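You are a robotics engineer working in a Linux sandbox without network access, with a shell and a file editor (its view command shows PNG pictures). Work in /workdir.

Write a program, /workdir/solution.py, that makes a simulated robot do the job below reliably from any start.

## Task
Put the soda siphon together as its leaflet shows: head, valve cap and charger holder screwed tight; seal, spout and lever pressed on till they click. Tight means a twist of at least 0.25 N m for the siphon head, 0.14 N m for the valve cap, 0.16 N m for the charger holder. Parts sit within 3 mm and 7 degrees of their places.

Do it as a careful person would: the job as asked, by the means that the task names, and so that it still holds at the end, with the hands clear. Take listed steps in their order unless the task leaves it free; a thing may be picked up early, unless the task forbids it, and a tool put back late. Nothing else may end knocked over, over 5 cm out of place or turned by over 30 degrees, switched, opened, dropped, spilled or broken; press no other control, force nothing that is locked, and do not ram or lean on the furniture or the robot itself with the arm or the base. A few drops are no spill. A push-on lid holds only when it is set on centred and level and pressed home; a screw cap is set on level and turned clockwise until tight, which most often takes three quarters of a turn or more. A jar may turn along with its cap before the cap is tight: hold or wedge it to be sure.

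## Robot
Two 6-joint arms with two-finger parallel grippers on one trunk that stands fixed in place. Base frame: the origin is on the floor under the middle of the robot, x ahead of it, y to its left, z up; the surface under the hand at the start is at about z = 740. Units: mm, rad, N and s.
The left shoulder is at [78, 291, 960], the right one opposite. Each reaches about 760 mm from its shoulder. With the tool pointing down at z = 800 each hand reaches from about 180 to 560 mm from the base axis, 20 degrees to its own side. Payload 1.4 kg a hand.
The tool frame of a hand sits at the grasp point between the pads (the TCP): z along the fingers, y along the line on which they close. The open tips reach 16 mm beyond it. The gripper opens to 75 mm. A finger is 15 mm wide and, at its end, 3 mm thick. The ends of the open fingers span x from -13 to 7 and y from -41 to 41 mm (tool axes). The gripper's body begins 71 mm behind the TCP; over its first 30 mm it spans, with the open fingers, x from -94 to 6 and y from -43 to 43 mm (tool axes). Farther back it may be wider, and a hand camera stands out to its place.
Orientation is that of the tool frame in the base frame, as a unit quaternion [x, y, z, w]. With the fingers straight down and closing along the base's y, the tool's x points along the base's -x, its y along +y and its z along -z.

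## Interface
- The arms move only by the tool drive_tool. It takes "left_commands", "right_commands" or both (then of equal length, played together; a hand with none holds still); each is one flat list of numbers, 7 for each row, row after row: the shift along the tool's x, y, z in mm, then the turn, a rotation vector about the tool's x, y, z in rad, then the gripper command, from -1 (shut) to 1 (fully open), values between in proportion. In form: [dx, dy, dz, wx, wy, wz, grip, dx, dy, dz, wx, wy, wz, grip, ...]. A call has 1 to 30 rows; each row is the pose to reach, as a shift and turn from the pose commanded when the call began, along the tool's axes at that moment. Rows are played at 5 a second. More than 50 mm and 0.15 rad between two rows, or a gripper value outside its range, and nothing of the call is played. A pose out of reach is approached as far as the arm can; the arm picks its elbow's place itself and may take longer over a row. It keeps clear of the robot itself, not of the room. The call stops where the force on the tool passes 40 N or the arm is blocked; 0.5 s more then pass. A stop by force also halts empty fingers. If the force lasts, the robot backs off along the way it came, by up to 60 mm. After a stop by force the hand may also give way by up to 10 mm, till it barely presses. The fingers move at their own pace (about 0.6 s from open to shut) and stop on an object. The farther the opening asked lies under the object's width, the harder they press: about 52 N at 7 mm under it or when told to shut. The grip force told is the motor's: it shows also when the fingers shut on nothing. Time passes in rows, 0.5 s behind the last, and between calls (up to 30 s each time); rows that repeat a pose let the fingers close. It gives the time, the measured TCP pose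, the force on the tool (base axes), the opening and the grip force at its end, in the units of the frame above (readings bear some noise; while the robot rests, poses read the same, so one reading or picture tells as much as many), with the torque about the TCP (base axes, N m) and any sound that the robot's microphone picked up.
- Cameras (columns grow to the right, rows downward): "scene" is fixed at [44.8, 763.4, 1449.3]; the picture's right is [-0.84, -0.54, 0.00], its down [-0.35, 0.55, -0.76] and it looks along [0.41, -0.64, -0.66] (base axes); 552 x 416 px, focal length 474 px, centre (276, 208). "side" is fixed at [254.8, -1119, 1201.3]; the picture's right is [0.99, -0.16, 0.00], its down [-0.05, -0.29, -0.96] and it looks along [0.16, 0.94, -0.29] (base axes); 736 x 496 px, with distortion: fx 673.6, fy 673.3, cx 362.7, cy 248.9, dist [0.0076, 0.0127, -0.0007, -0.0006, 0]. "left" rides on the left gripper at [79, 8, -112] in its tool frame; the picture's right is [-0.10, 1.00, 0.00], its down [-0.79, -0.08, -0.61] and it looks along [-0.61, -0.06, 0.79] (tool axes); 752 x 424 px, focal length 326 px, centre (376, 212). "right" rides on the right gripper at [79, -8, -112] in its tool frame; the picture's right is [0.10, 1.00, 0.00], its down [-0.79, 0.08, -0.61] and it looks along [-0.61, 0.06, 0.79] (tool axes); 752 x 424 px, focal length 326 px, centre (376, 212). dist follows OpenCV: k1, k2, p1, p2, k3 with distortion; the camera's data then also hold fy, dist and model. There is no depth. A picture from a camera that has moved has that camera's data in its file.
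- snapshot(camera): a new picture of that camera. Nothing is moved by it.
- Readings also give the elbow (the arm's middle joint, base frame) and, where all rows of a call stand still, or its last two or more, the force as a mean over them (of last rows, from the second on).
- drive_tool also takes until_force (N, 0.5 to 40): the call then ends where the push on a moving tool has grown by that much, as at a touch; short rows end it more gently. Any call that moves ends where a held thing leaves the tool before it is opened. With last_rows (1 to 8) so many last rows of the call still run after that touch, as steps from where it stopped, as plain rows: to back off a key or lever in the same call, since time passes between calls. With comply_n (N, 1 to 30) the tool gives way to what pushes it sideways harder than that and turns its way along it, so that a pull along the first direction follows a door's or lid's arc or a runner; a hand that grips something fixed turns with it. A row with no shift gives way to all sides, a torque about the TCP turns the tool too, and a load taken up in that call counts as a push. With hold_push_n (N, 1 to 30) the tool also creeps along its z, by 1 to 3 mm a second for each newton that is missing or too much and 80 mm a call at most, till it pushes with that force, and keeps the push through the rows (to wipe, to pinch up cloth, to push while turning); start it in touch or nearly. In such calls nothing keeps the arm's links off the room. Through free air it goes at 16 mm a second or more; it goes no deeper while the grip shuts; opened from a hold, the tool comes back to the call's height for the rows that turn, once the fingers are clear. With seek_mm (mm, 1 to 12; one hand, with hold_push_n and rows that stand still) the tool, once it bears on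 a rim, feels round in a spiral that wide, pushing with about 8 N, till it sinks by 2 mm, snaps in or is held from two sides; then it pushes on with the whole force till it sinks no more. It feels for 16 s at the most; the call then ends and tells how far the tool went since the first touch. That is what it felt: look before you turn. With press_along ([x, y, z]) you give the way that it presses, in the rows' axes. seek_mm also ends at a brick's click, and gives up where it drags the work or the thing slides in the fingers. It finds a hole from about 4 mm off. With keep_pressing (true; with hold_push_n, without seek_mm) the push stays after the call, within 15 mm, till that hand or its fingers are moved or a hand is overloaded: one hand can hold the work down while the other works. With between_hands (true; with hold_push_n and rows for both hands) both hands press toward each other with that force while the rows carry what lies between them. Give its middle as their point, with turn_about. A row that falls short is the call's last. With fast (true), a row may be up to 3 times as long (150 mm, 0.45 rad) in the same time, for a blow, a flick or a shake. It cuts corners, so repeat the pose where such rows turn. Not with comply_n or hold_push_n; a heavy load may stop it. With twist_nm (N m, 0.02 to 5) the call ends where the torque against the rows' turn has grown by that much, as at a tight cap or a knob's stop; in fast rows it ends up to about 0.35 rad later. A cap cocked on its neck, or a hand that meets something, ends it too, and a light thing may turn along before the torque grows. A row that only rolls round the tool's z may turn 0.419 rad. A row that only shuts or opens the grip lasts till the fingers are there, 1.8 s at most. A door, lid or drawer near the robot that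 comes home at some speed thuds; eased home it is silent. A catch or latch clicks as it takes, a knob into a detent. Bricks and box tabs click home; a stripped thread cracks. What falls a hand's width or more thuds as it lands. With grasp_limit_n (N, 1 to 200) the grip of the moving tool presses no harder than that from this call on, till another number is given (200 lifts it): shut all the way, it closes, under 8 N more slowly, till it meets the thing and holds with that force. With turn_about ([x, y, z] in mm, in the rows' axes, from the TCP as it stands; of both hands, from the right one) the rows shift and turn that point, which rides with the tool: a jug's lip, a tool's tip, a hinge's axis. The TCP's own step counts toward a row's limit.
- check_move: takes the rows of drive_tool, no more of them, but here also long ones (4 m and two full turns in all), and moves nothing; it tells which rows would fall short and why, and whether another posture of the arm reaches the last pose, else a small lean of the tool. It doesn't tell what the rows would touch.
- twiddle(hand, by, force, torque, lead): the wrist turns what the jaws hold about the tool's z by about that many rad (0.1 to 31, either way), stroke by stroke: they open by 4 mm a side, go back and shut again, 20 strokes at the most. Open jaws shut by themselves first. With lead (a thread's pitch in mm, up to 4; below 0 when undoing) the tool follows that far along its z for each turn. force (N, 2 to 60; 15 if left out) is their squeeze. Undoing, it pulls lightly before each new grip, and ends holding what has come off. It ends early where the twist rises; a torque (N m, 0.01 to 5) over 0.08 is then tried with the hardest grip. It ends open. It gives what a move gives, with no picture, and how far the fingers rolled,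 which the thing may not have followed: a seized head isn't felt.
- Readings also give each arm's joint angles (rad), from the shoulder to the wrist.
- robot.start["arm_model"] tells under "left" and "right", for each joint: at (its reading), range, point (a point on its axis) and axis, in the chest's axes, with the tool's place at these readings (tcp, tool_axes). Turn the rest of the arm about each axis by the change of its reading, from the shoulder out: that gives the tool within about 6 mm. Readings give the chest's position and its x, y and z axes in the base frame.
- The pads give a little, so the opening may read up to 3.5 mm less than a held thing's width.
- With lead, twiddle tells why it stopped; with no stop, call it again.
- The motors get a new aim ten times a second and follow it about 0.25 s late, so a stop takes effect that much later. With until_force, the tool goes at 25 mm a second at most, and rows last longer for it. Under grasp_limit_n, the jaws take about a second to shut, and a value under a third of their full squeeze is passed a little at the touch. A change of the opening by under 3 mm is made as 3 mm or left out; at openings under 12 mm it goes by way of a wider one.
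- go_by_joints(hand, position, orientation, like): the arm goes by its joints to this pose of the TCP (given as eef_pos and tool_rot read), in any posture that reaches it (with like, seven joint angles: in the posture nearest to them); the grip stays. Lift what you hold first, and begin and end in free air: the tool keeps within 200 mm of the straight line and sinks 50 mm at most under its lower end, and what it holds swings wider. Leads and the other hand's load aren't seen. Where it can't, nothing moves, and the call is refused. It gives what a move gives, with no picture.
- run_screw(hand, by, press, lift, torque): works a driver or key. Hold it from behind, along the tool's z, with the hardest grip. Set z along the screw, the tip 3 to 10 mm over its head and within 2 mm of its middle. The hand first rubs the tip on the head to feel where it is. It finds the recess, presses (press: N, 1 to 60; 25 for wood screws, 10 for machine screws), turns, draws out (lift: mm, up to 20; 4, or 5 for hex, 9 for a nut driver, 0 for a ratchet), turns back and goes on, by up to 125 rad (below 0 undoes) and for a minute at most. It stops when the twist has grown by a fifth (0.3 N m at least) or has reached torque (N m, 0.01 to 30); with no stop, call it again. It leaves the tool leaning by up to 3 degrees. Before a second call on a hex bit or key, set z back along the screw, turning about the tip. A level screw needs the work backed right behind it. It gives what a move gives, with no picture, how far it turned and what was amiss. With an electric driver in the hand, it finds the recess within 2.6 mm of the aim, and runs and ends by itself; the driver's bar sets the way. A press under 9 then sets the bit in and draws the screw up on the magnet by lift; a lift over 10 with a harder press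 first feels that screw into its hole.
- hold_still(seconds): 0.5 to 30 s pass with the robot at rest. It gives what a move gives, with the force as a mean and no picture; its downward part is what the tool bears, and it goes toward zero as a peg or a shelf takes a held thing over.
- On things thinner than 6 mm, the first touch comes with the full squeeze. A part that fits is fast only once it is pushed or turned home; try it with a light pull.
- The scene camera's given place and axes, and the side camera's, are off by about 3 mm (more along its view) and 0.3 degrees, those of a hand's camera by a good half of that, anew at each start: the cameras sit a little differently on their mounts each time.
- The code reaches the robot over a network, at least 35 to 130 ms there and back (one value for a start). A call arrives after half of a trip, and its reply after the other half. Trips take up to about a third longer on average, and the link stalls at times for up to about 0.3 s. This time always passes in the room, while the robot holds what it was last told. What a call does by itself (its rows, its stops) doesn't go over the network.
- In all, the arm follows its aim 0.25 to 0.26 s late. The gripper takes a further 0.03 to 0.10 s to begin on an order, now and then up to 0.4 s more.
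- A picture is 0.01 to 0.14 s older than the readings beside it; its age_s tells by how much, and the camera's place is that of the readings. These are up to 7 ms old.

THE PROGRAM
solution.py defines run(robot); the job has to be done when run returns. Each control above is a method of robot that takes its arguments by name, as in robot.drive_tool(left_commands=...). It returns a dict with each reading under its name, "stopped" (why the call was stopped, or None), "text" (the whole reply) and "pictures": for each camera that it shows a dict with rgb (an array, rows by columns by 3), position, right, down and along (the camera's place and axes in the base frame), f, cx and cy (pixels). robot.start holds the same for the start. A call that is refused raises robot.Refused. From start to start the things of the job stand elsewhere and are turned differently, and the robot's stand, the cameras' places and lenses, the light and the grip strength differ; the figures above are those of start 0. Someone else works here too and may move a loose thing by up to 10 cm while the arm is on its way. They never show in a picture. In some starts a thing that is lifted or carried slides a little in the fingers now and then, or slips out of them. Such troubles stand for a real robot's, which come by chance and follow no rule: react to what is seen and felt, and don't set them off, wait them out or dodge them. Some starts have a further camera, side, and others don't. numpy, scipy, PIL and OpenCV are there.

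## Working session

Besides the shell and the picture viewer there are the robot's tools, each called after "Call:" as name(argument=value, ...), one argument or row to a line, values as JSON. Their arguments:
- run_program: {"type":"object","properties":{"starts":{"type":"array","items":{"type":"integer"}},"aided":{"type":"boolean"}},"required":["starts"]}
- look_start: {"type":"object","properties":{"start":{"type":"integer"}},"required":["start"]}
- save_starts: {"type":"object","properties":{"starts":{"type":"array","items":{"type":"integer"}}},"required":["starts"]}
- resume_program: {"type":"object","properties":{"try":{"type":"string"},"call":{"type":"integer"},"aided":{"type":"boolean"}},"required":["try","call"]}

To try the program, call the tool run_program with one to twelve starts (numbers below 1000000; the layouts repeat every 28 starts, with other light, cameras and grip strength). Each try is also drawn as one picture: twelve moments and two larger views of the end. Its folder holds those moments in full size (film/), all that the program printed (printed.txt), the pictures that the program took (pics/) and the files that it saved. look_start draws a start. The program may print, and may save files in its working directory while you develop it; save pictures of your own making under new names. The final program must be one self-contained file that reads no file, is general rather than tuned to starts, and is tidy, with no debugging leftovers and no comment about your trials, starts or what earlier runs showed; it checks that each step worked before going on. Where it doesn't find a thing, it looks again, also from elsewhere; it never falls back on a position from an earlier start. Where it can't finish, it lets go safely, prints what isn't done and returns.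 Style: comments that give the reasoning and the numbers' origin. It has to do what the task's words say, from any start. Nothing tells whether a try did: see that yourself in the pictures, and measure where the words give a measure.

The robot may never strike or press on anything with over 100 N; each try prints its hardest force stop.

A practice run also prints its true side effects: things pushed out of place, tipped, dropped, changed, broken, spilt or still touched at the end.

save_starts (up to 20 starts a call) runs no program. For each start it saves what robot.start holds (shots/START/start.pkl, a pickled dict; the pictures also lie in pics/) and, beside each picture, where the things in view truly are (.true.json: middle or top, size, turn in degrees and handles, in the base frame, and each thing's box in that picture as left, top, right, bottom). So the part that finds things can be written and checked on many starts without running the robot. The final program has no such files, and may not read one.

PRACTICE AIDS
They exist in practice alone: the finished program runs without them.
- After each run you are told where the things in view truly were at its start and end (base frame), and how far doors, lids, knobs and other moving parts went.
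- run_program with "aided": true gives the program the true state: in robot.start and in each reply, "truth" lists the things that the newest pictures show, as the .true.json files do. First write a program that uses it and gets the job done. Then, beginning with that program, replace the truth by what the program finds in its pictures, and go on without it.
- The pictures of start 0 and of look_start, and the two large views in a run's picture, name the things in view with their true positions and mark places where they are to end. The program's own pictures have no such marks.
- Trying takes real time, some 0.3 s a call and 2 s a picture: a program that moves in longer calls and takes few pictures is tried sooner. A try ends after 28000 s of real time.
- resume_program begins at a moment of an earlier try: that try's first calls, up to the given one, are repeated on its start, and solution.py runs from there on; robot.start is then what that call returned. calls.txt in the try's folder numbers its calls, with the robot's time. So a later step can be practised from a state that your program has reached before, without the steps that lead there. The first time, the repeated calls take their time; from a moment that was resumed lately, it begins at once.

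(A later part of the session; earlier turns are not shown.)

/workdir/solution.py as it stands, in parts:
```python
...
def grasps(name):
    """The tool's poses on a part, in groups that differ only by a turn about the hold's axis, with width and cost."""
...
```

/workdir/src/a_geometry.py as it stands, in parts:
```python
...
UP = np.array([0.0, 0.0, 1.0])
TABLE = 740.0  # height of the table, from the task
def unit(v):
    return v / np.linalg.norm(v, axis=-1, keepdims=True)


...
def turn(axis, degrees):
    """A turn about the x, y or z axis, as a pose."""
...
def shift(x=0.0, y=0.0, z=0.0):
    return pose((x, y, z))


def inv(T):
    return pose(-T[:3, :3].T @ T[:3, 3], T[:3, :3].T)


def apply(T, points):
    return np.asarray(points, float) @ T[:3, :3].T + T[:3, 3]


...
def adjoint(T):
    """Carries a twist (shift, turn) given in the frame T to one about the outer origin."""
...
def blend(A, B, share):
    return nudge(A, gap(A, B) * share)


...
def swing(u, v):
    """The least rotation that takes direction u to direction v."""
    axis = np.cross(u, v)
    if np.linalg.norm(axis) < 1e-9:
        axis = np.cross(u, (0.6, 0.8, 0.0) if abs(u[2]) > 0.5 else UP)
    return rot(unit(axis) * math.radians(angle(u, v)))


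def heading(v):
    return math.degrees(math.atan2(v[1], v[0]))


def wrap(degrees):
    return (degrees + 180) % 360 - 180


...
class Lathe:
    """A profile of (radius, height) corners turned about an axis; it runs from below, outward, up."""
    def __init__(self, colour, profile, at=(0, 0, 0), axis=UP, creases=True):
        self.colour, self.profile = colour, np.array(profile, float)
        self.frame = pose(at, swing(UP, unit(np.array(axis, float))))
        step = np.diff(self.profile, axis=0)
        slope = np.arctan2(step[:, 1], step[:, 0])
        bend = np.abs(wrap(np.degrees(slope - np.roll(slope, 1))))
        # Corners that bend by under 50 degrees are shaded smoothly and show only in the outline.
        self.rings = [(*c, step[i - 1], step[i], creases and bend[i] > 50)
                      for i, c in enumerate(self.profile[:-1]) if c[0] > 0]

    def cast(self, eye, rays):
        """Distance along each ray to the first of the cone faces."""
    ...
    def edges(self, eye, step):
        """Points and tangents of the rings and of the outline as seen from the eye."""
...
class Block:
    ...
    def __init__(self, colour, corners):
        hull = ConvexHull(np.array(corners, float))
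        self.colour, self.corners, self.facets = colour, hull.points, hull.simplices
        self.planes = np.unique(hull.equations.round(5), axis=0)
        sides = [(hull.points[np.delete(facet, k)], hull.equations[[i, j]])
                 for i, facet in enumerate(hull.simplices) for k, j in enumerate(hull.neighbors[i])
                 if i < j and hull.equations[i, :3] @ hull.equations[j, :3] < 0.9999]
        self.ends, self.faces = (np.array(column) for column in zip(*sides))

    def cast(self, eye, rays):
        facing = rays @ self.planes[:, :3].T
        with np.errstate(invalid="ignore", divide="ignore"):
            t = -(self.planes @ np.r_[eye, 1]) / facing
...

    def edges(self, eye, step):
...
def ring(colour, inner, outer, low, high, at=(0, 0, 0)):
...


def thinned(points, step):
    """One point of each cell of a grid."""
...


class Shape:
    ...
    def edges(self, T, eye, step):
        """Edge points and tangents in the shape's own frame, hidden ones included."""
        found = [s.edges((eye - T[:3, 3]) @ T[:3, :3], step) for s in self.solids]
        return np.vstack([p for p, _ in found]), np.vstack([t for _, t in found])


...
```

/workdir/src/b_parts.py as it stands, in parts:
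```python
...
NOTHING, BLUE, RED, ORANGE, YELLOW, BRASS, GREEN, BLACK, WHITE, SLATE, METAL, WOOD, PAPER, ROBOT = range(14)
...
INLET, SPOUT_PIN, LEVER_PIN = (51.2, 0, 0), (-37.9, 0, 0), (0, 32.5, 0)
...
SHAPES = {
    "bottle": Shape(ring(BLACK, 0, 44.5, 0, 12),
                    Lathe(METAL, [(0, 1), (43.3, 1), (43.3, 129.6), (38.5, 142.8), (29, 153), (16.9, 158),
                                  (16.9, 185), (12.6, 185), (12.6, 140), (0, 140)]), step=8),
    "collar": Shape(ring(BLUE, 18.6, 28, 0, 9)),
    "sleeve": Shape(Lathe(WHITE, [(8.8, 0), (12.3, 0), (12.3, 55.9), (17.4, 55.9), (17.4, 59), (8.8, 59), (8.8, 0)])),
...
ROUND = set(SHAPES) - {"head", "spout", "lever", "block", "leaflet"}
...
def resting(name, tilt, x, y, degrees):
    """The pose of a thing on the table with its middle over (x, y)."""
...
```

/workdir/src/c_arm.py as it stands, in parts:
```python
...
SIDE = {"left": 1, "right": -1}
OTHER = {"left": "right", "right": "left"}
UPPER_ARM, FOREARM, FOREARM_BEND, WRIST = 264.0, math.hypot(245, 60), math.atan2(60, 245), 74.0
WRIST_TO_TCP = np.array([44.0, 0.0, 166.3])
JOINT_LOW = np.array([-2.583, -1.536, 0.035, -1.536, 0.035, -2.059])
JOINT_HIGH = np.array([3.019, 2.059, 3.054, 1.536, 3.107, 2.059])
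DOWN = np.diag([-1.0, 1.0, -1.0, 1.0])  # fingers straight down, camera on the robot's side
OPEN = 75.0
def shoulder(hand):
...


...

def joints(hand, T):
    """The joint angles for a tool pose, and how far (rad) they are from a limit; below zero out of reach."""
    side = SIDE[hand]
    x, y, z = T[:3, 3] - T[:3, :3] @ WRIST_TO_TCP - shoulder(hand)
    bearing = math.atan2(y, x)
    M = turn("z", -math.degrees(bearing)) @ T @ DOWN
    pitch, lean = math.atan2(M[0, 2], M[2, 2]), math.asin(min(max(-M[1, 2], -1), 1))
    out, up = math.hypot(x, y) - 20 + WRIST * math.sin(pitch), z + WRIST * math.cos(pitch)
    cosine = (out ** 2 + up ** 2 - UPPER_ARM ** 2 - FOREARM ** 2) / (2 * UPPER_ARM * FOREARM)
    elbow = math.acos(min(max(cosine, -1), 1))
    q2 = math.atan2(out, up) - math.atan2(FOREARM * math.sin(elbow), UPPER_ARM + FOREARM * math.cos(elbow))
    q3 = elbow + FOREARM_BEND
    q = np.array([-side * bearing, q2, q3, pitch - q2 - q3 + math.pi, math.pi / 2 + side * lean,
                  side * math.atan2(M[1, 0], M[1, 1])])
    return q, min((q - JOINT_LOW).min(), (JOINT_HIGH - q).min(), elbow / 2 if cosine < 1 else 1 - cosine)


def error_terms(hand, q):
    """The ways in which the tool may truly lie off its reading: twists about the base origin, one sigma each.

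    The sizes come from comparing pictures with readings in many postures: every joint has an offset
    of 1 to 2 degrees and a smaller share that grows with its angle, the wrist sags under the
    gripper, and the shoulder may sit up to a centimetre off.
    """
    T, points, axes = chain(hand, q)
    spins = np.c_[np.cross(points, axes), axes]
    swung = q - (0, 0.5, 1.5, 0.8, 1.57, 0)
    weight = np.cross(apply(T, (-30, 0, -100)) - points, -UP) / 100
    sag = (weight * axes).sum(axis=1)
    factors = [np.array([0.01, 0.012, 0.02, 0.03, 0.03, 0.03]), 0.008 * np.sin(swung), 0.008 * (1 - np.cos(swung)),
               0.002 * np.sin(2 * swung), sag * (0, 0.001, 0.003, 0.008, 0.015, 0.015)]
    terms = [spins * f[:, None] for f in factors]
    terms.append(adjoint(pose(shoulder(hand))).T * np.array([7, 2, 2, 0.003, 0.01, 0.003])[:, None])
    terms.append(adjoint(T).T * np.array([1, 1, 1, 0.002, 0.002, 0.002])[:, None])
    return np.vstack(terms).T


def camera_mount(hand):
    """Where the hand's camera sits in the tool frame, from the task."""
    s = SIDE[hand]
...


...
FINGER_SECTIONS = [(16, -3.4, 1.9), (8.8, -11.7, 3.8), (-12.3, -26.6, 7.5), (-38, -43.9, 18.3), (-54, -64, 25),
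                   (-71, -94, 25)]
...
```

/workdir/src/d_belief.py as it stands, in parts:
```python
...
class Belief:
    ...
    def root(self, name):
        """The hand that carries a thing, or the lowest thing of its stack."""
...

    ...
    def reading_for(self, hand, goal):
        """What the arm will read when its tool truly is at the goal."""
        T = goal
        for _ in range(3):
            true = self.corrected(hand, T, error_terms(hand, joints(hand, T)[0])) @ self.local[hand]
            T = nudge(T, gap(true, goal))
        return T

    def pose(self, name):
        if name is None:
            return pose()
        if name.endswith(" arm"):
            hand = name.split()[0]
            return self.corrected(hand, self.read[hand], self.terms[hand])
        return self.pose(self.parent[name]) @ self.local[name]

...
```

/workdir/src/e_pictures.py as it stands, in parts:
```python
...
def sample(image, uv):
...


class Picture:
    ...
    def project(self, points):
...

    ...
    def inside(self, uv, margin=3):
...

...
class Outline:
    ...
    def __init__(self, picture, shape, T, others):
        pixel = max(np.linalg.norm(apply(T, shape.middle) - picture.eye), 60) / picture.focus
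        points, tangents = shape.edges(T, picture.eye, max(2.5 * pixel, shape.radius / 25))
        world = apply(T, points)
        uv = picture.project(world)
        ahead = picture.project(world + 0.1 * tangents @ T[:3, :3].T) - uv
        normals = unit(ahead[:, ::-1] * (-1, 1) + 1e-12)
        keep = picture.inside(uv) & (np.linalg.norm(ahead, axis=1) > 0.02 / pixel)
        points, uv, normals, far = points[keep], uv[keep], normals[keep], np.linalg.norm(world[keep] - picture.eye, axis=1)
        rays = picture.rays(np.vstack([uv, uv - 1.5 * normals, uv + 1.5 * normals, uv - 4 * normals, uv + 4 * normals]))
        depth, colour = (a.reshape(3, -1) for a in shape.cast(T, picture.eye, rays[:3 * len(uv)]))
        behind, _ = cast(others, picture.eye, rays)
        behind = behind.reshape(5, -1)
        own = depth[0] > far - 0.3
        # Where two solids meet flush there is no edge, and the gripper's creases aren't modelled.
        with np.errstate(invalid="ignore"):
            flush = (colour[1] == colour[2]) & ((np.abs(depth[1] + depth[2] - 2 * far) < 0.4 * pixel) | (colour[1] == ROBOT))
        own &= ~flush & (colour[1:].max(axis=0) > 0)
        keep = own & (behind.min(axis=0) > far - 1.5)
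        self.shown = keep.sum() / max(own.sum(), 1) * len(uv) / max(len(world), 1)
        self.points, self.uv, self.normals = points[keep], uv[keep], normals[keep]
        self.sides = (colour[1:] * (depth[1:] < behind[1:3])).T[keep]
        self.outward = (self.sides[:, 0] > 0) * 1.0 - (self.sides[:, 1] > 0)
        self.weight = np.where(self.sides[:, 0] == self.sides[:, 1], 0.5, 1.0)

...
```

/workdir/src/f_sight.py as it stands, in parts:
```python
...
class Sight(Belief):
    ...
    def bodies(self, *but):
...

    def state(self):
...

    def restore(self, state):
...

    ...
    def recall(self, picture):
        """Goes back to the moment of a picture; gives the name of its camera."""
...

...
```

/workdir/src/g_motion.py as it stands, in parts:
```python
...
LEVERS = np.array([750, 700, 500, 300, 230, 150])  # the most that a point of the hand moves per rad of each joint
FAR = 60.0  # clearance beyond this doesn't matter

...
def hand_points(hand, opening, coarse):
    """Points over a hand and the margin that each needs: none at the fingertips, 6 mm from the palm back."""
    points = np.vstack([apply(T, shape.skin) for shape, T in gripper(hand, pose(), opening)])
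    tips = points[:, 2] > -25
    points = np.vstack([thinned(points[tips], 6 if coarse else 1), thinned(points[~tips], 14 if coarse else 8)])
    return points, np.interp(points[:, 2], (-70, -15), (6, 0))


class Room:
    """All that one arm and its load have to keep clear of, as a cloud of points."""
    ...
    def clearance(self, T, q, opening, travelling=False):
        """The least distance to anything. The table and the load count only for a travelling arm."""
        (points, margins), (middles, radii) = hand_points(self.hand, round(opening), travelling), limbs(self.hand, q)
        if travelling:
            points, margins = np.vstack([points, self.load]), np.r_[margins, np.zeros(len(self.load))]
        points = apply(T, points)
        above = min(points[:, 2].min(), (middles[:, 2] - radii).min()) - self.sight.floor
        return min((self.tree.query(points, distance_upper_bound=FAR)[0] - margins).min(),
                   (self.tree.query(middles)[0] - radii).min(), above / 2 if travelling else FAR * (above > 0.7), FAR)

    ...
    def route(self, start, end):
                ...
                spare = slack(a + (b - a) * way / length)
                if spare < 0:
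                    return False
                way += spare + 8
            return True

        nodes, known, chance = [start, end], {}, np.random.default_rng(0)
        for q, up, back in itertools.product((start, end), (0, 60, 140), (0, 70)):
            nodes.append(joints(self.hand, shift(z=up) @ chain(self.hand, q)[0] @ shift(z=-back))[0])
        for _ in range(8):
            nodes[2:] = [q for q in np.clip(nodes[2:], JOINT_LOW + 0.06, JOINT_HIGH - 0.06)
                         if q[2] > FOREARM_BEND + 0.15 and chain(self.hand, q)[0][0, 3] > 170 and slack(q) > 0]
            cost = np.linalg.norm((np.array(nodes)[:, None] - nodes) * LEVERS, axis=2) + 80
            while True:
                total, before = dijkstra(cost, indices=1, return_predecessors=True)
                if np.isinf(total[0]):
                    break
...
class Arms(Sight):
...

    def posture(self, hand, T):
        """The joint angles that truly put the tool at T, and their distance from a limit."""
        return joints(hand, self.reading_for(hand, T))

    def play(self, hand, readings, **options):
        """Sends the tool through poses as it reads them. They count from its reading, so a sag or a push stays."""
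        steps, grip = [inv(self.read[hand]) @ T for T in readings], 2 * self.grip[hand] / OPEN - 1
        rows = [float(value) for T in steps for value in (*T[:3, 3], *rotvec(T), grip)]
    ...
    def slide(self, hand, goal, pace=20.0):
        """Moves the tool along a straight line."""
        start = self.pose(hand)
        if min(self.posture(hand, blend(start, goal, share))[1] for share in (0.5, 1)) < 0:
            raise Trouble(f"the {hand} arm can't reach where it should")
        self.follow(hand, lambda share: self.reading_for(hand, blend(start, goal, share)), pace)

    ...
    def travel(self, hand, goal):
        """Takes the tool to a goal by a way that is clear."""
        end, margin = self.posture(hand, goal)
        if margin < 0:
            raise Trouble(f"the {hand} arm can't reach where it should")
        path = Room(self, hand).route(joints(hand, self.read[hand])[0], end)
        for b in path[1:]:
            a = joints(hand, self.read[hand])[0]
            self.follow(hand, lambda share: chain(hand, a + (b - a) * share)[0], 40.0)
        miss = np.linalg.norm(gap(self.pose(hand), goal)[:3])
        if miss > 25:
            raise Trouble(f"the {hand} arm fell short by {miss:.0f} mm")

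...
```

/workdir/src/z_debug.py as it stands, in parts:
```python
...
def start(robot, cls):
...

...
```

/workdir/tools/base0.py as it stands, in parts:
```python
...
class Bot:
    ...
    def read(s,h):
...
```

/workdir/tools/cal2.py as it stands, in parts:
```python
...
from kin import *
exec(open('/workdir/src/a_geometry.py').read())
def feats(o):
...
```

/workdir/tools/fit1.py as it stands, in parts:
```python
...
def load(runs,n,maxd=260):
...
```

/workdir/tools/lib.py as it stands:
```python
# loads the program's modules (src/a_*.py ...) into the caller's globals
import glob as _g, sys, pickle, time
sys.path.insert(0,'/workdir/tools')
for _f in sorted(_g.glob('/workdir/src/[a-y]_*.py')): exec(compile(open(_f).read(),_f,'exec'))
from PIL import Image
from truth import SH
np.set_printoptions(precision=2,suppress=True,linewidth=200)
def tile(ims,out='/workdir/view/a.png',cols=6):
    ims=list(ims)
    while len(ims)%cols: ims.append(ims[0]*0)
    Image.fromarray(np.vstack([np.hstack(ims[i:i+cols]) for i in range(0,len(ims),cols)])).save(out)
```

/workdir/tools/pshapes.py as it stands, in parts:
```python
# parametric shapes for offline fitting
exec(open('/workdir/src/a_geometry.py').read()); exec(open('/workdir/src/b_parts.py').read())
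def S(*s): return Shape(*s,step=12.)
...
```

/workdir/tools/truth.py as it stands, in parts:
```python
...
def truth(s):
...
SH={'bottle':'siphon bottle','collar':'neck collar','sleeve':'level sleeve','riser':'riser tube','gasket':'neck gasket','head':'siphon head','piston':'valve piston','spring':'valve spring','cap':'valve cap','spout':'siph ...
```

View /workdir/view/a.png

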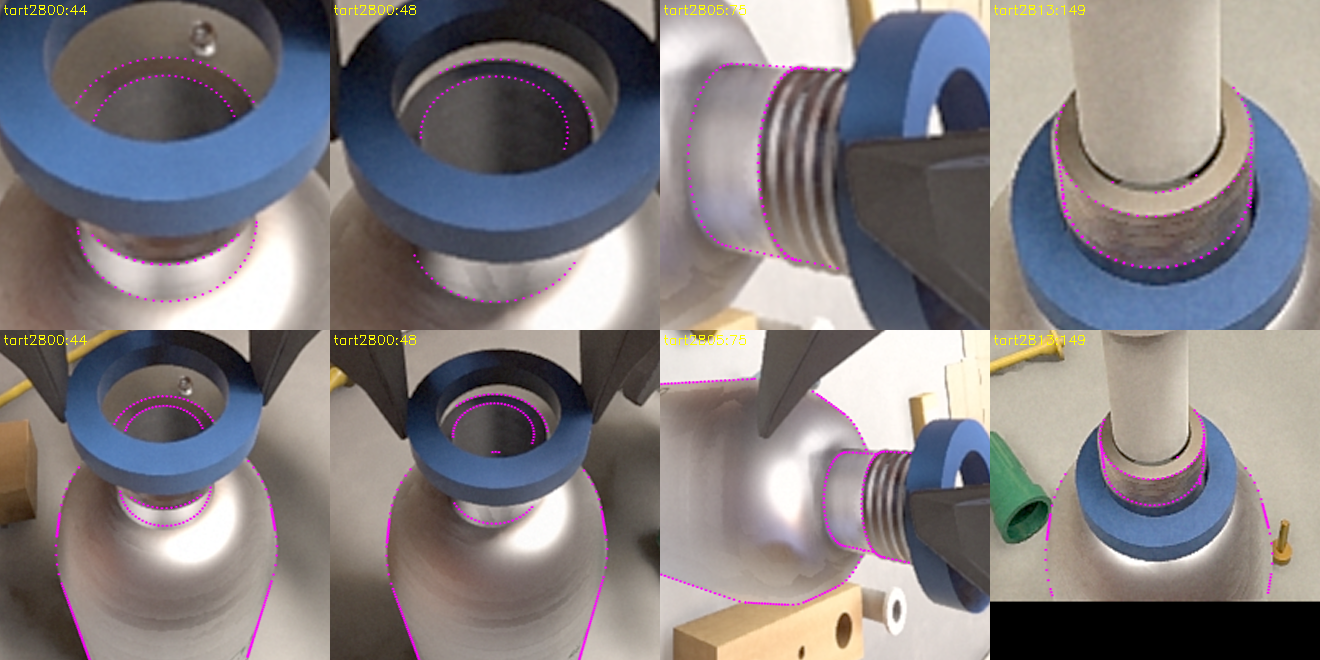

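```bash
cd /workdir && export OPENBLAS_NUM_THREADS=1 && cp -r src /tmp/src_old && python - <<'E'
import re
def sub(f,a,b,n=1):
    s=open(f).read(); assert a in s,(f,a); open(f,'w').write(s.replace(a,b) if n==0 else s.replace(a,b,n))
g='src/a_geometry.py'
sub(g,"""        self.frame = pose(at, swing(UP, unit(np.array(axis, float))))
""","""        self.frame = pose(at, swing(UP, unit(np.array(axis, float))))
        self.size = math.hypot(2 * self.profile[:, 0].max(), np.ptp(self.profile[:, 1]))
""")
sub(g,"""        self.planes = np.unique(hull.equations.round(5), axis=0)
""","""        self.planes, self.size = np.unique(hull.equations.round(5), axis=0), np.linalg.norm(np.ptp(hull.points, axis=0))
""")
sub(g,"""        found = [s.edges((eye - T[:3, 3]) @ T[:3, :3], step) for s in self.solids]""",
"""        found = [s.edges((eye - T[:3, 3]) @ T[:3, :3], max(step, s.size / 36)) for s in self.solids]""")
sub(g,'''"""Edge points and tangents in the shape's own frame, hidden ones included."""''','''"""Edge points and tangents in the shape's own frame, hidden ones included; sparser on large solids."""''')
sub('src/e_pictures.py',"max(2.5 * pixel, shape.radius / 25))","2.5 * pixel)")
sub('src/b_parts.py',"""                    Lathe(METAL, [(0, 1), (43.3, 1), (43.3, 129.6), (38.5, 142.8), (29, 153), (16.9, 158),
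                                  (16.9, 185), (12.6, 185), (12.6, 140), (0, 140)]), step=8),""",
"""                    Lathe(METAL, [(0, 1), (43.7, 1), *[(17 + 26.7 * math.cos(a), 122 + 36 * math.sin(a))
                                                       for a in np.radians(range(0, 91, 15))], (0, 158)], creases=False),
                    ring(METAL, 12.8, 17.1, 158, 185), step=7),""")
c='src/c_arm.py'; s=open(c).read()
a=s.index('def joints('); b=s.index('def error_terms')
s=s[:a]+'''def joints(hand, T):
    """The joint angles for a tool pose, or for an array of them. Out of reach, the elbow passes its limit."""
    side = SIDE[hand]
    x, y, z = np.moveaxis(T[..., :3, 3] - T[..., :3, :3] @ WRIST_TO_TCP - shoulder(hand), -1, 0)
    bearing = np.arctan2(y, x)
    c, s, M = np.cos(bearing), np.sin(bearing), np.moveaxis(T @ DOWN, (-2, -1), (0, 1))
    ahead, across = c * M[0] + s * M[1], c * M[1] - s * M[0]
    pitch, lean = np.arctan2(ahead[2], M[2, 2]), np.arcsin(np.clip(-across[2], -1, 1))
    out, up = np.hypot(x, y) - 20 + WRIST * np.sin(pitch), z + WRIST * np.cos(pitch)
    cosine = (out ** 2 + up ** 2 - UPPER_ARM ** 2 - FOREARM ** 2) / (2 * UPPER_ARM * FOREARM)
    elbow = np.arccos(np.clip(cosine, -1, 1)) - 2 * np.maximum(cosine - 1, 0)
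    q2 = np.arctan2(out, up) - np.arctan2(FOREARM * np.sin(elbow), UPPER_ARM + FOREARM * np.cos(elbow))
    q3 = elbow + FOREARM_BEND
    return np.stack([-side * bearing, q2, q3, pitch - q2 - q3 + np.pi, np.pi / 2 + side * lean,
                     side * np.arctan2(across[0], across[1])], axis=-1)


def leeway(q):
    """How far (rad) a posture is from a joint's limit or from the straight arm; below zero beyond."""
    return np.minimum(np.minimum(q - JOINT_LOW, JOINT_HIGH - q).min(axis=-1), (q[..., 2] - FOREARM_BEND) / 2)


# One sigma of each joint's offset (rad), and of the shoulder's place (mm) and tilt (rad).
OFFSETS, SHOULDER_ERROR = np.array([0.01, 0.012, 0.02, 0.03, 0.03, 0.03]), np.array([7, 2, 2, 0.003, 0.01, 0.003])


'''+s[b:]
s=s.replace('''    factors = [np.array([0.01, 0.012, 0.02, 0.03, 0.03, 0.03]), 0.008 * np.sin(swung), 0.008 * (1 - np.cos(swung)),
               0.002 * np.sin(2 * swung), sag * (0, 0.001, 0.003, 0.008, 0.015, 0.015)]
    terms = [spins * f[:, None] for f in factors]
    terms.append(adjoint(pose(shoulder(hand))).T * np.array([7, 2, 2, 0.003, 0.01, 0.003])[:, None])
''','''    factors = [OFFSETS, 0.008 * np.sin(swung), 0.008 * (1 - np.cos(swung)), 0.002 * np.sin(2 * swung),
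               sag * (0, 0.002, 0.003, 0.008, 0.015, 0.015)]
    terms = [spins * f[:, None] for f in factors]
    terms.insert(1, adjoint(pose(shoulder(hand))).T * SHOULDER_ERROR[:, None])
''')
s=s.replace("np.c_[np.cross(points, axes), axes]","np.hstack([np.cross(points, axes), axes])")
open(c,'w').write(s)
d='src/d_belief.py'
sub(d,"joints(hand, T)[0]","joints(hand, T)")
sub(d,'''    def pose(self, name):
''','''    def posture(self, hand, T):
        """Nearly the joint angles for one true pose or many: only the two largest kinds of error are allowed for."""
        errors = self.errors[hand]
        return joints(hand, pose(-errors[6:9] * SHOULDER_ERROR[:3]) @ T) - errors[:6] * OFFSETS

    def pose(self, name):
''')
m='src/g_motion.py'
sub(m,'''    def posture(self, hand, T):
        """The joint angles that truly put the tool at T, and their distance from a limit."""
        return joints(hand, self.reading_for(hand, T))

''','')
sub(m,"@ shift(z=-back))[0])","@ shift(z=-back)))")
sub(m,"if min(self.posture(hand, blend(start, goal, share))[1] for share in (0.5, 1)) < 0:","if min(leeway(self.posture(hand, blend(start, goal, share))) for share in (0.5, 1)) < -0.02:")
sub(m,'''        end, margin = self.posture(hand, goal)
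        if margin < 0:''','''        end = joints(hand, self.reading_for(hand, goal))
        if leeway(end) < -0.02:''')
sub(m,"joints(hand, self.read[hand])[0]","joints(hand, self.read[hand])",0)
sub(m,"thinned(points[tips], 6 if coarse else 1), thinned(points[~tips], 14 if coarse else 8)","thinned(points[tips], 6 if coarse else 2.5), thinned(points[~tips], 14 if coarse else 10)")
sub(m,'''        return min((self.tree.query(points, distance_upper_bound=FAR)[0] - margins).min(),
                   (self.tree.query(middles)[0] - radii).min(), above / 2 if travelling else FAR * (above > 0.7), FAR)''',
'''        far = FAR if travelling else NEAR
        return min((self.tree.query(points, distance_upper_bound=far + 6)[0] - margins).min(), far,
                   (self.tree.query(middles)[0] - radii).min(), above / 2 if travelling else far * (above > 0.7))''')
sub(m,"FAR = 60.0  # clearance beyond this doesn't matter","NEAR, FAR = 14.0, 50.0  # clearance beyond this doesn't matter to a hand at work, and to one on its way")
E
cat > src/h_plans.py <<'E'


# ---------------------------------------------------------------------------
# Where each part goes, and how to hold it on the way
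# ---------------------------------------------------------------------------

@dataclass
class Seat:
    parent: str
    T: np.ndarray  # the fitted part's pose on its parent
    entry: float  # how far above that it first meets anything
    rim: float = -99.0  # the height on the fitted part that fingers have to stay above
    lean: float = 0.0  # degrees by which it is tipped to find its way in; below zero where it goes over something
    radius: float = 0.0  # of the edge that has to find its way


SEATS = {
    "collar": Seat("bottle", shift(z=157.6), 27.4, lean=-7, radius=18),
    "sleeve": Seat("bottle", shift(z=129.1), 55.9, 55.9, 8, 12.3),
    "riser": Seat("bottle", shift(z=18.4), 169.7, 169.7),
    "gasket": Seat("bottle", shift(z=191.3), 7.1, -2),
    "head": Seat("bottle", shift(z=171.3), 26),
    "piston": Seat("head", shift(z=38), 24, 24, 10, 6.3),
    "spring": Seat("head", shift(z=44.7), 29.3, 17.3),
    "cap": Seat("head", shift(z=51), 11),
    "spout": Seat("head", pose(SPOUT_PIN) @ shift(z=38) @ turn("z", 180), 12, 0),
    "seal": Seat("head", pose(INLET) @ shift(z=38), 9.2, 9.2),
    "charger": Seat("head", pose(INLET) @ shift(z=38), 9.7),
    "holder": Seat("head", pose(INLET) @ shift(z=38), 64),
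    "lever": Seat("head", pose(LEVER_PIN) @ shift(z=38) @ turn("z", -90), 12, 0),
}


@dataclass
class Hold:
    """A place where a part can be gripped."""
    frame: np.ndarray  # on the part, midway between the pads; they close along its y
    width: float
    round: bool = True  # whether they may as well close along any other line square to its z
    cost: float = 0.0


HOLDS = {
    "bottle": [Hold(shift(z=175), 34.2)],
    "collar": [Hold(shift(z=6), 56)],
    "sleeve": [Hold(shift(z=57.4), 34.8), Hold(shift(z=46), 24.6, cost=1)],
    "riser": [Hold(shift(z=171.3), 31.6), Hold(shift(z=148), 7.8, cost=1)],
    "gasket": [Hold(shift(z=4.8), 34)],
    "head": [Hold(shift(z=52), 22.4)],
    "piston": [Hold(shift(z=31), 4.8)],
    "spring": [Hold(shift(z=9.5), 11.6)],
    "cap": [Hold(shift(z=9), 32)],
    "spout": [Hold(shift(z=10), 15.4)],
    "seal": [Hold(shift(z=8.5), 19)],
    "charger": [Hold(shift(z=46), 17.6)],
    "holder": [Hold(shift(z=48), 29.6)],
    "lever": [Hold(shift(z=38), 15.8), Hold(shift(z=20), 15.8), Hold(shift(62, 0, 42) @ turn("x", 90), 6.2, False, 1)],
}

PLAY = 7.0  # between each open finger and the part
BACK = 45.0  # the straight approach to a grasp
HOVER = 10.0  # above a part's entry, where the way through free air ends
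SPINS = ROUND | {"head"}  # these may be set down turned any way about their own axis


@dataclass
class Grasp:
    hand: str
    T: np.ndarray  # the tool's pose on the part
    hold: Hold
    cost: float = 0.0

    @property
    def opening(self):
        return min(self.hold.width + 2 * PLAY, OPEN)


@dataclass
class Family:
    """Grasps between which a held part changes by no more than a spin that doesn't matter."""
    hold: Hold
    cost: float
    poses: np.ndarray


@functools.cache
def families(name):
    """All grasps in which the fingers meet a part only where they should."""
    found, (heights, backs, _) = [], np.array(FINGER_SECTIONS[::-1]).T
    for hold, lean, depth in itertools.product(HOLDS[name], range(-170, 181, 10), (9, 6, 3.5)):
        poses = (hold.frame @ spins(10 if hold.round else 180) @ turn("y", -lean) @ DOWN @ shift(-1, 0, depth - 16))
        tried = poses[:1] if name in ROUND else poses
        x, y, z = np.moveaxis((SHAPES[name].skin - tried[:, None, :3, 3]) @ tried[:, :3, :3], -1, 0)
        between = (x < 7) & (z < 17) & (x > np.interp(z, heights, backs) - 1)
        bad = (between & (np.abs(y) > hold.width / 2 + 0.5)) | ((z < -60) & (x < 15) & (x > -105))
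        poses = poses[np.broadcast_to(~bad.any(axis=1), len(poses))]
        found += [Family(hold, hold.cost + (9 - depth) / 5, group)
                  for group in ([poses] if name in SPINS else poses[:, None]) if len(group)]
    return found


@functools.cache
def spins(step):
    return np.array([turn("z", degrees) for degrees in range(0, 360, step)])


def strain(q):
    """The cost of postures so near a limit of the arm."""
    spare = leeway(q)
    return np.where(spare < 0.04, np.inf, 25 * np.maximum(0.35 - spare, 0) ** 2)


def crowding(clearance):
    return np.inf if clearance < 2.5 else (NEAR - clearance) ** 2 / 60


def cheapest(costs, further, tries):
    """The least sum of a cost and a further one that is slow to reckon, and its index; None if all are infinite.

    It gives up after so many tries once something will do, else after five times as many.
    """
    best, chosen = np.inf, None
    for count, index in enumerate(np.argsort(costs)):
        if costs[index] >= best or count >= tries * (5 if chosen is None else 1):
            break
        cost = costs[index] + further(index)
        if cost < best:
            best, chosen = cost, index
    return best, chosen


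def release_height(name, hand, T, width):
    """How far above its seat a part has to be let go, so that the fingers stay off the rim."""
    points = apply(T, hand_points(hand, round(width), False)[0])
    return max(SEATS[name].rim + 1.5 - points[np.linalg.norm(points[:, :2], axis=1) < 22, 2].min(initial=999), 0)


class Station:
    """A pose in which a part is taken or left, with what that costs in each of some families of grasps.

    A subclass tells which poses the tool passes through there, and what else speaks against a grasp.
    """

    def __init__(self, planner, rooms, name, T, kinds):
        self.planner, self.rooms, self.name, self.T, self.kinds, self.known = planner, rooms, name, T, kinds, {}
        self.starts = np.cumsum([0] + [len(family.poses) for family in kinds])
        self.poses = np.concatenate([family.poses for family in kinds])
        bias = self.bias()
        fine, self.costs = np.isfinite(bias), {hand: bias.copy() for hand in rooms}
        way = self.way(fine)
        for hand, costs in self.costs.items():
            costs[fine] += strain(planner.posture(hand, way)).max(axis=0, initial=0)
        self.rough = np.array([np.minimum.reduceat(costs, self.starts[:-1]) for costs in self.costs.values()])

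    def best(self, hand, kind):
        """The cost and the tool's pose on the part for the best of a family, the things around allowed for."""
        def further(index):
            clearance = NEAR
            for T in self.way([self.starts[kind] + index])[:, 0]:
                opening = min(self.kinds[kind].hold.width + 2 * self.play, OPEN)
                clearance = min(clearance, self.rooms[hand].clearance(T, self.planner.posture(hand, T), opening))
                if clearance < 2.5:
                    break
            return crowding(clearance)

        if (hand, kind) not in self.known:
            cost, index = cheapest(self.costs[hand][self.starts[kind]:self.starts[kind + 1]], further, 4)
            self.known[hand, kind] = cost, None if index is None else self.kinds[kind].poses[index]
        return self.known[hand, kind]


class OnTable(Station):
    play = PLAY

    def bias(self):
        """Best are fingers that point down and close on a level line."""
        tools = self.T @ self.poses
        slant, down = np.abs(tools[:, 2, 1]), -tools[:, 2, 2]
        tips = tools[:, 2] @ (6, 0, 16, 1)
        return np.where((down > 0.25) & (slant < 0.6) & (tips > TABLE + 0.7), 3 * slant + 2 * (1 - down), np.inf)

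    def way(self, which):
        tools = self.T @ self.poses[which]
        return np.array([tools, tools @ shift(z=-BACK / 2), tools @ shift(z=-BACK), shift(z=25) @ tools])


class OnSeat(Station):
    play = 3.0

    def bias(self):
        self.low = np.repeat([release_height(self.name, "left", family.poses[0], family.hold.width)
                              for family in self.kinds], np.diff(self.starts))
        return np.where(self.low <= max(SEATS[self.name].entry - 4, 0), self.low / 15, np.inf)

    def way(self, which):
        tools, entry = self.T @ self.poses[which], SEATS[self.name].entry
        low = tools.copy()
        low[:, 2, 3] += self.low[which] + 3
        return np.array([low, low @ shift(z=-15), low @ shift(z=-35), shift(z=entry / 2 + HOVER) @ tools,
                         shift(z=entry + HOVER) @ tools])


def rough_transfer(start, end):
    """Hands by families: the cost of taking a part from one station to another, the things around left aside."""
    return start.rough + end.rough + [family.cost for family in start.kinds]


def transfer(start, end):
    """The best grasp that takes a part from one station to another, or None."""
    hands, count = list(start.rooms), len(start.kinds)

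    def further(index):
        row, kind = divmod(index, count)
        there = end.best(hands[row], kind)[0] - end.rough[row, kind]
        return there if np.isinf(there) else there + start.best(hands[row], kind)[0] - start.rough[row, kind]

    cost, index = cheapest(rough_transfer(start, end).ravel(), further, 30)
    if index is not None:
        hand, kind = hands[index // count], index % count
        return Grasp(hand, start.best(hand, kind)[1], start.kinds[kind].hold, cost)


class Planner(Arms):
    def seat(self, name):
        return self.pose(SEATS[name].parent) @ SEATS[name].T

    def rooms(self, *but):
        """What each arm has to keep clear of while the other is parked."""
        return {hand: Room(self, hand, OTHER[hand], *but) for hand in SIDE}

    def free_spots(self, name, radius, middle):
        """Places on bare table with room for a thing, well apart, the best first, and their costs."""
        things = cKDTree(np.vstack([apply(self.pose(other), SHAPES[other].skin)[:, :2]
                                    for other in self.things() if self.root(other) != name]))
        spots = np.mgrid[250:520:10, -400:401:10].reshape(2, -1).T
        free = things.query(spots)[0] - radius
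        costs = np.linalg.norm((spots - middle) * (1, 0.8), axis=1) / 40 + np.maximum(65 - free, 0) ** 2 / 900
        costs[free < 15] = np.inf
        while np.isfinite(costs).any():
            spot, cost = spots[costs.argmin()], costs.min()
            bare = self.is_table(spot, radius + 12)
            costs[np.linalg.norm(spots - spot, axis=1) < (90 if bare else 15)] = np.inf
            if bare:
                yield spot, cost

    def is_table(self, spot, radius):
        """Whether the survey showed bare table all round a spot."""
        points = apply(shift(*spot, TABLE), spins(20)[:, :3, 0] * radius)
        votes, now = np.zeros(len(points)), self.state()
        for picture in self.album:
            self.recall(picture)
            uv = picture.project(points)
            shown = picture.inside(uv) & np.isinf(cast(picture.bodies, picture.eye, picture.rays(uv))[0])
            votes += shown * (sample(picture.pale.astype(np.float32), uv[None])[0] - 0.5)
        self.restore(now)
        return (votes >= 0).all()

    def plan(self, name):
        """The grasp in which to lift a part, and the station to set it down at first if no good grasp also fits it."""
        rooms, kinds = self.rooms(), families(name)
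        here, seat = OnTable(self, rooms, name, self.pose(name), kinds), OnSeat(self, rooms, name, self.seat(name), kinds)
        direct = transfer(here, seat)
        if direct and direct.cost < 6:
            return direct, None
        rooms, radius = self.rooms(name), SHAPES[name].radius
        stops = [OnTable(self, rooms, name, resting(name, tilt, *spot, degrees), kinds)
                 for spot, _ in itertools.islice(self.free_spots(name, radius, (390, 0)), 5) for tilt in SETTLED[name]
                 for degrees in ([0] if name in SPINS and tilt % 180 == 0 else range(0, 360, 30))]

        def further(index):
            legs = transfer(here, stops[index]), transfer(stops[index], seat)
            return sum(leg.cost if leg else np.inf for leg in legs) - rough[index]

        rough = np.array([rough_transfer(here, stop).min() + rough_transfer(stop, seat).min() for stop in stops])
        cost, index = cheapest(rough, further, 6)
        # Setting a part down on the way has to be worth it.
        if index is None or (direct and direct.cost < cost / 2 + 3):
            return direct, None
        return transfer(here, stops[index]), stops[index]

    def viewpoint(self, hand, spot, radius, across=None):
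        """A pose from which a hand's camera sees a spot well, at a wide angle to another line of sight if given."""
        others = self.bodies(hand)
        targets = spot + np.mgrid[-1:2, -1:2, -1:2].reshape(3, -1).T * (radius / 2, radius / 2, 5)
        # The spot is put in the upper half of the picture, which the fingers leave free.
        fars, holds = zip(*[(far, shift(z=-far) @ turn("z", roll) @ turn("x", -up) @ turn("y", aside)
                             @ inv(camera_mount(hand))) for far in (150, 190, 240, 310) for roll in range(0, 360, 30)
                            for aside, up in ((0, 18), (-28, 14), (28, 14))])
        poses, costs = [], []
        for around, down in itertools.product(range(0, 360, 15), (20, 35, 50, 65)):
            sight = turn("z", around) @ turn("y", 90 + down)
            rays = targets - (spot - 200 * sight[:3, 2])
            depth, _ = cast(others, spot - 200 * sight[:3, 2], unit(rays))
            cost = 5 * np.mean(depth < np.linalg.norm(rays, axis=1) - 2 * radius) + abs(down - 35) / 60
            if across is not None:
                cost += 3 * (unit(across[:2]) @ unit(sight[:2, 2])) ** 2
            poses.extend(pose(spot) @ sight @ holds)
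            costs.extend(cost + np.array(fars) / 80)
        room, postures = Room(self, hand), self.posture(hand, np.array(poses))

        def further(index):
            clearance = room.clearance(poses[index], postures[index], OPEN, True)
            return np.inf if clearance < 18 else max(35 - clearance, 0) / 20

        index = cheapest(costs + strain(postures), further, 200)[1]
        return None if index is None else poses[index]
E
cat tools/truth.py; python - <<'E'
import json
t=json.load(open('/workdir/shots/11/pics/000_scene.true.json')) if 0 else None
import glob; f=glob.glob('/workdir/shots/11/**/*.true.json',recursive=True); print(f[:2]); d=json.load(open(f[0])); d=d if isinstance(d,list) else d['things']
for t in d:
    if any(k in t['name'] for k in('lever','spout','riser','holder','sleeve','head','leaf')): print(t)
E
```

```text
import json,glob,numpy as np
def truth(s):
    T={}
    for f in glob.glob(f'/workdir/shots/{s}/pics/*.true.json'):
        for t in json.load(open(f))['things']: T[t['name']]=t
    return T
SH={'bottle':'siphon bottle','collar':'neck collar','sleeve':'level sleeve','riser':'riser tube','gasket':'neck gasket','head':'siphon head','piston':'valve piston','spring':'valve spring','cap':'valve cap','spout':'siphon spout','seal':'inlet seal','charger':'gas charger','holder':'charger holder','lever':'siphon lever'}
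['/workdir/shots/11/pics/000_side.true.json', '/workdir/shots/11/pics/000_scene.true.json']
{'name': 'level sleeve', 'centre': [449.0, 227.0, 754.0], 'size': [35.0, 35.0, 59.0], 'yaw': 113.0, 'tilt': 85, 'foot_top_z': [729.0, 779.0], 'box': [283, 362, 323, 385]}
{'name': 'riser tube', 'centre': [492.0, 62.0, 750.0], 'size': [32.0, 32.0, 180.0], 'yaw': 86.0, 'tilt': 86, 'foot_top_z': [724.0, 775.0], 'box': [290, 304, 374, 344]}
{'name': 'siphon head', 'centre': [679.0, -168.0, 771.0], 'size': [117.0, 68.0, 62.0], 'yaw': -152.0, 'tilt': 0, 'foot_top_z': [740.0, 802.0], 'box': [313, 248, 338, 274]}
{'name': 'charger holder', 'centre': [577.0, -279.0, 756.0], 'size': [35.0, 33.0, 73.0], 'yaw': 129.0, 'tilt': 92, 'foot_top_z': [738.0, 774.0], 'box': [359, 246, 392, 263]}
{'name': 'siphon spout', 'centre': [534.0, -146.0, 747.0], 'size': [59.0, 16.0, 37.0], 'yaw': -123.0, 'tilt': 92, 'foot_top_z': [736.0, 757.0], 'box': [350, 273, 377, 288]}
{'name': 'siphon lever', 'centre': [445.0, -203.0, 749.0], 'size': [21.0, 86.0, 44.0], 'yaw': 63.0, 'tilt': 90, 'foot_top_z': [737.0, 762.0], 'box': [404, 270, 436, 292]}
```

```bash
cd /workdir && export OPENBLAS_NUM_THREADS=1 && python - <<'E'
exec(open('/workdir/tools/lib.py').read())
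from truth import truth
for s in (0,5,6,13):
    n,d=pickle.load(open(f'runs/015_start{2800+s}/cp_begin.pkl','rb')); t=truth(s); out=[]
    for m in ('riser','holder','spout','lever','head','sleeve','block','leaflet'):
        T=d['local'][m]; tt=t.get(SH.get(m,{'block':'draining block','leaflet':'leaflet'}.get(m)))
        if not tt: continue
        off=apply(inv(pose(tt['centre'])@turn('z',tt['yaw'])),apply(T,SHAPES[m].middle))
        out.append(f"{m} x{wrap(heading(T[:3,0])-tt['yaw']):.0f} z{wrap(heading(T[:3,2])-tt['yaw']):.0f} up{T[2,1]:.0f} {off[:2].round(0)}")
    print(s,' | '.join(out))
E
```

```text
0 riser x-1 z-91 up1 [-2.  0.] | holder x0 z-90 up1 [-1.  2.] | spout x177 z-93 up-1 [0. 0.] | lever x-1 z89 up-1 [-1.  1.] | head x0 z123 up-0 [-2.  2.] | sleeve x12 z-78 up1 [-3.  1.] | block x-180 z-53 up-0 [-0. -3.]
5 riser x1 z-89 up1 [ 5. -0.] | holder x-0 z-90 up1 [1. 4.] | spout x177 z-93 up-1 [ 0. -1.] | lever x-1 z89 up-1 [-1.  4.] | head x1 z-130 up0 [-2.  5.] | sleeve x-156 z80 up0 [3. 2.] | block x0 z-82 up0 [ 1. -4.]
6 riser x1 z-89 up1 [-0. -5.] | holder x-0 z-90 up1 [1. 2.] | spout x178 z-92 up-1 [1. 3.] | lever x-1 z89 up-1 [-1.  1.] | head x0 z-24 up0 [-2.  1.] | sleeve x118 z166 up-0 [-1.  1.] | block x-0 z-78 up0 [-1.  1.]
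13 riser x-1 z-91 up1 [ 3. -1.] | holder x0 z-90 up1 [-0. -2.] | spout x176 z-94 up-1 [-2.  5.] | lever x0 z90 up-1 [ 0. -3.] | head x0 z-40 up0 [-5. -1.] | sleeve x75 z4 up0 [1. 2.]
```

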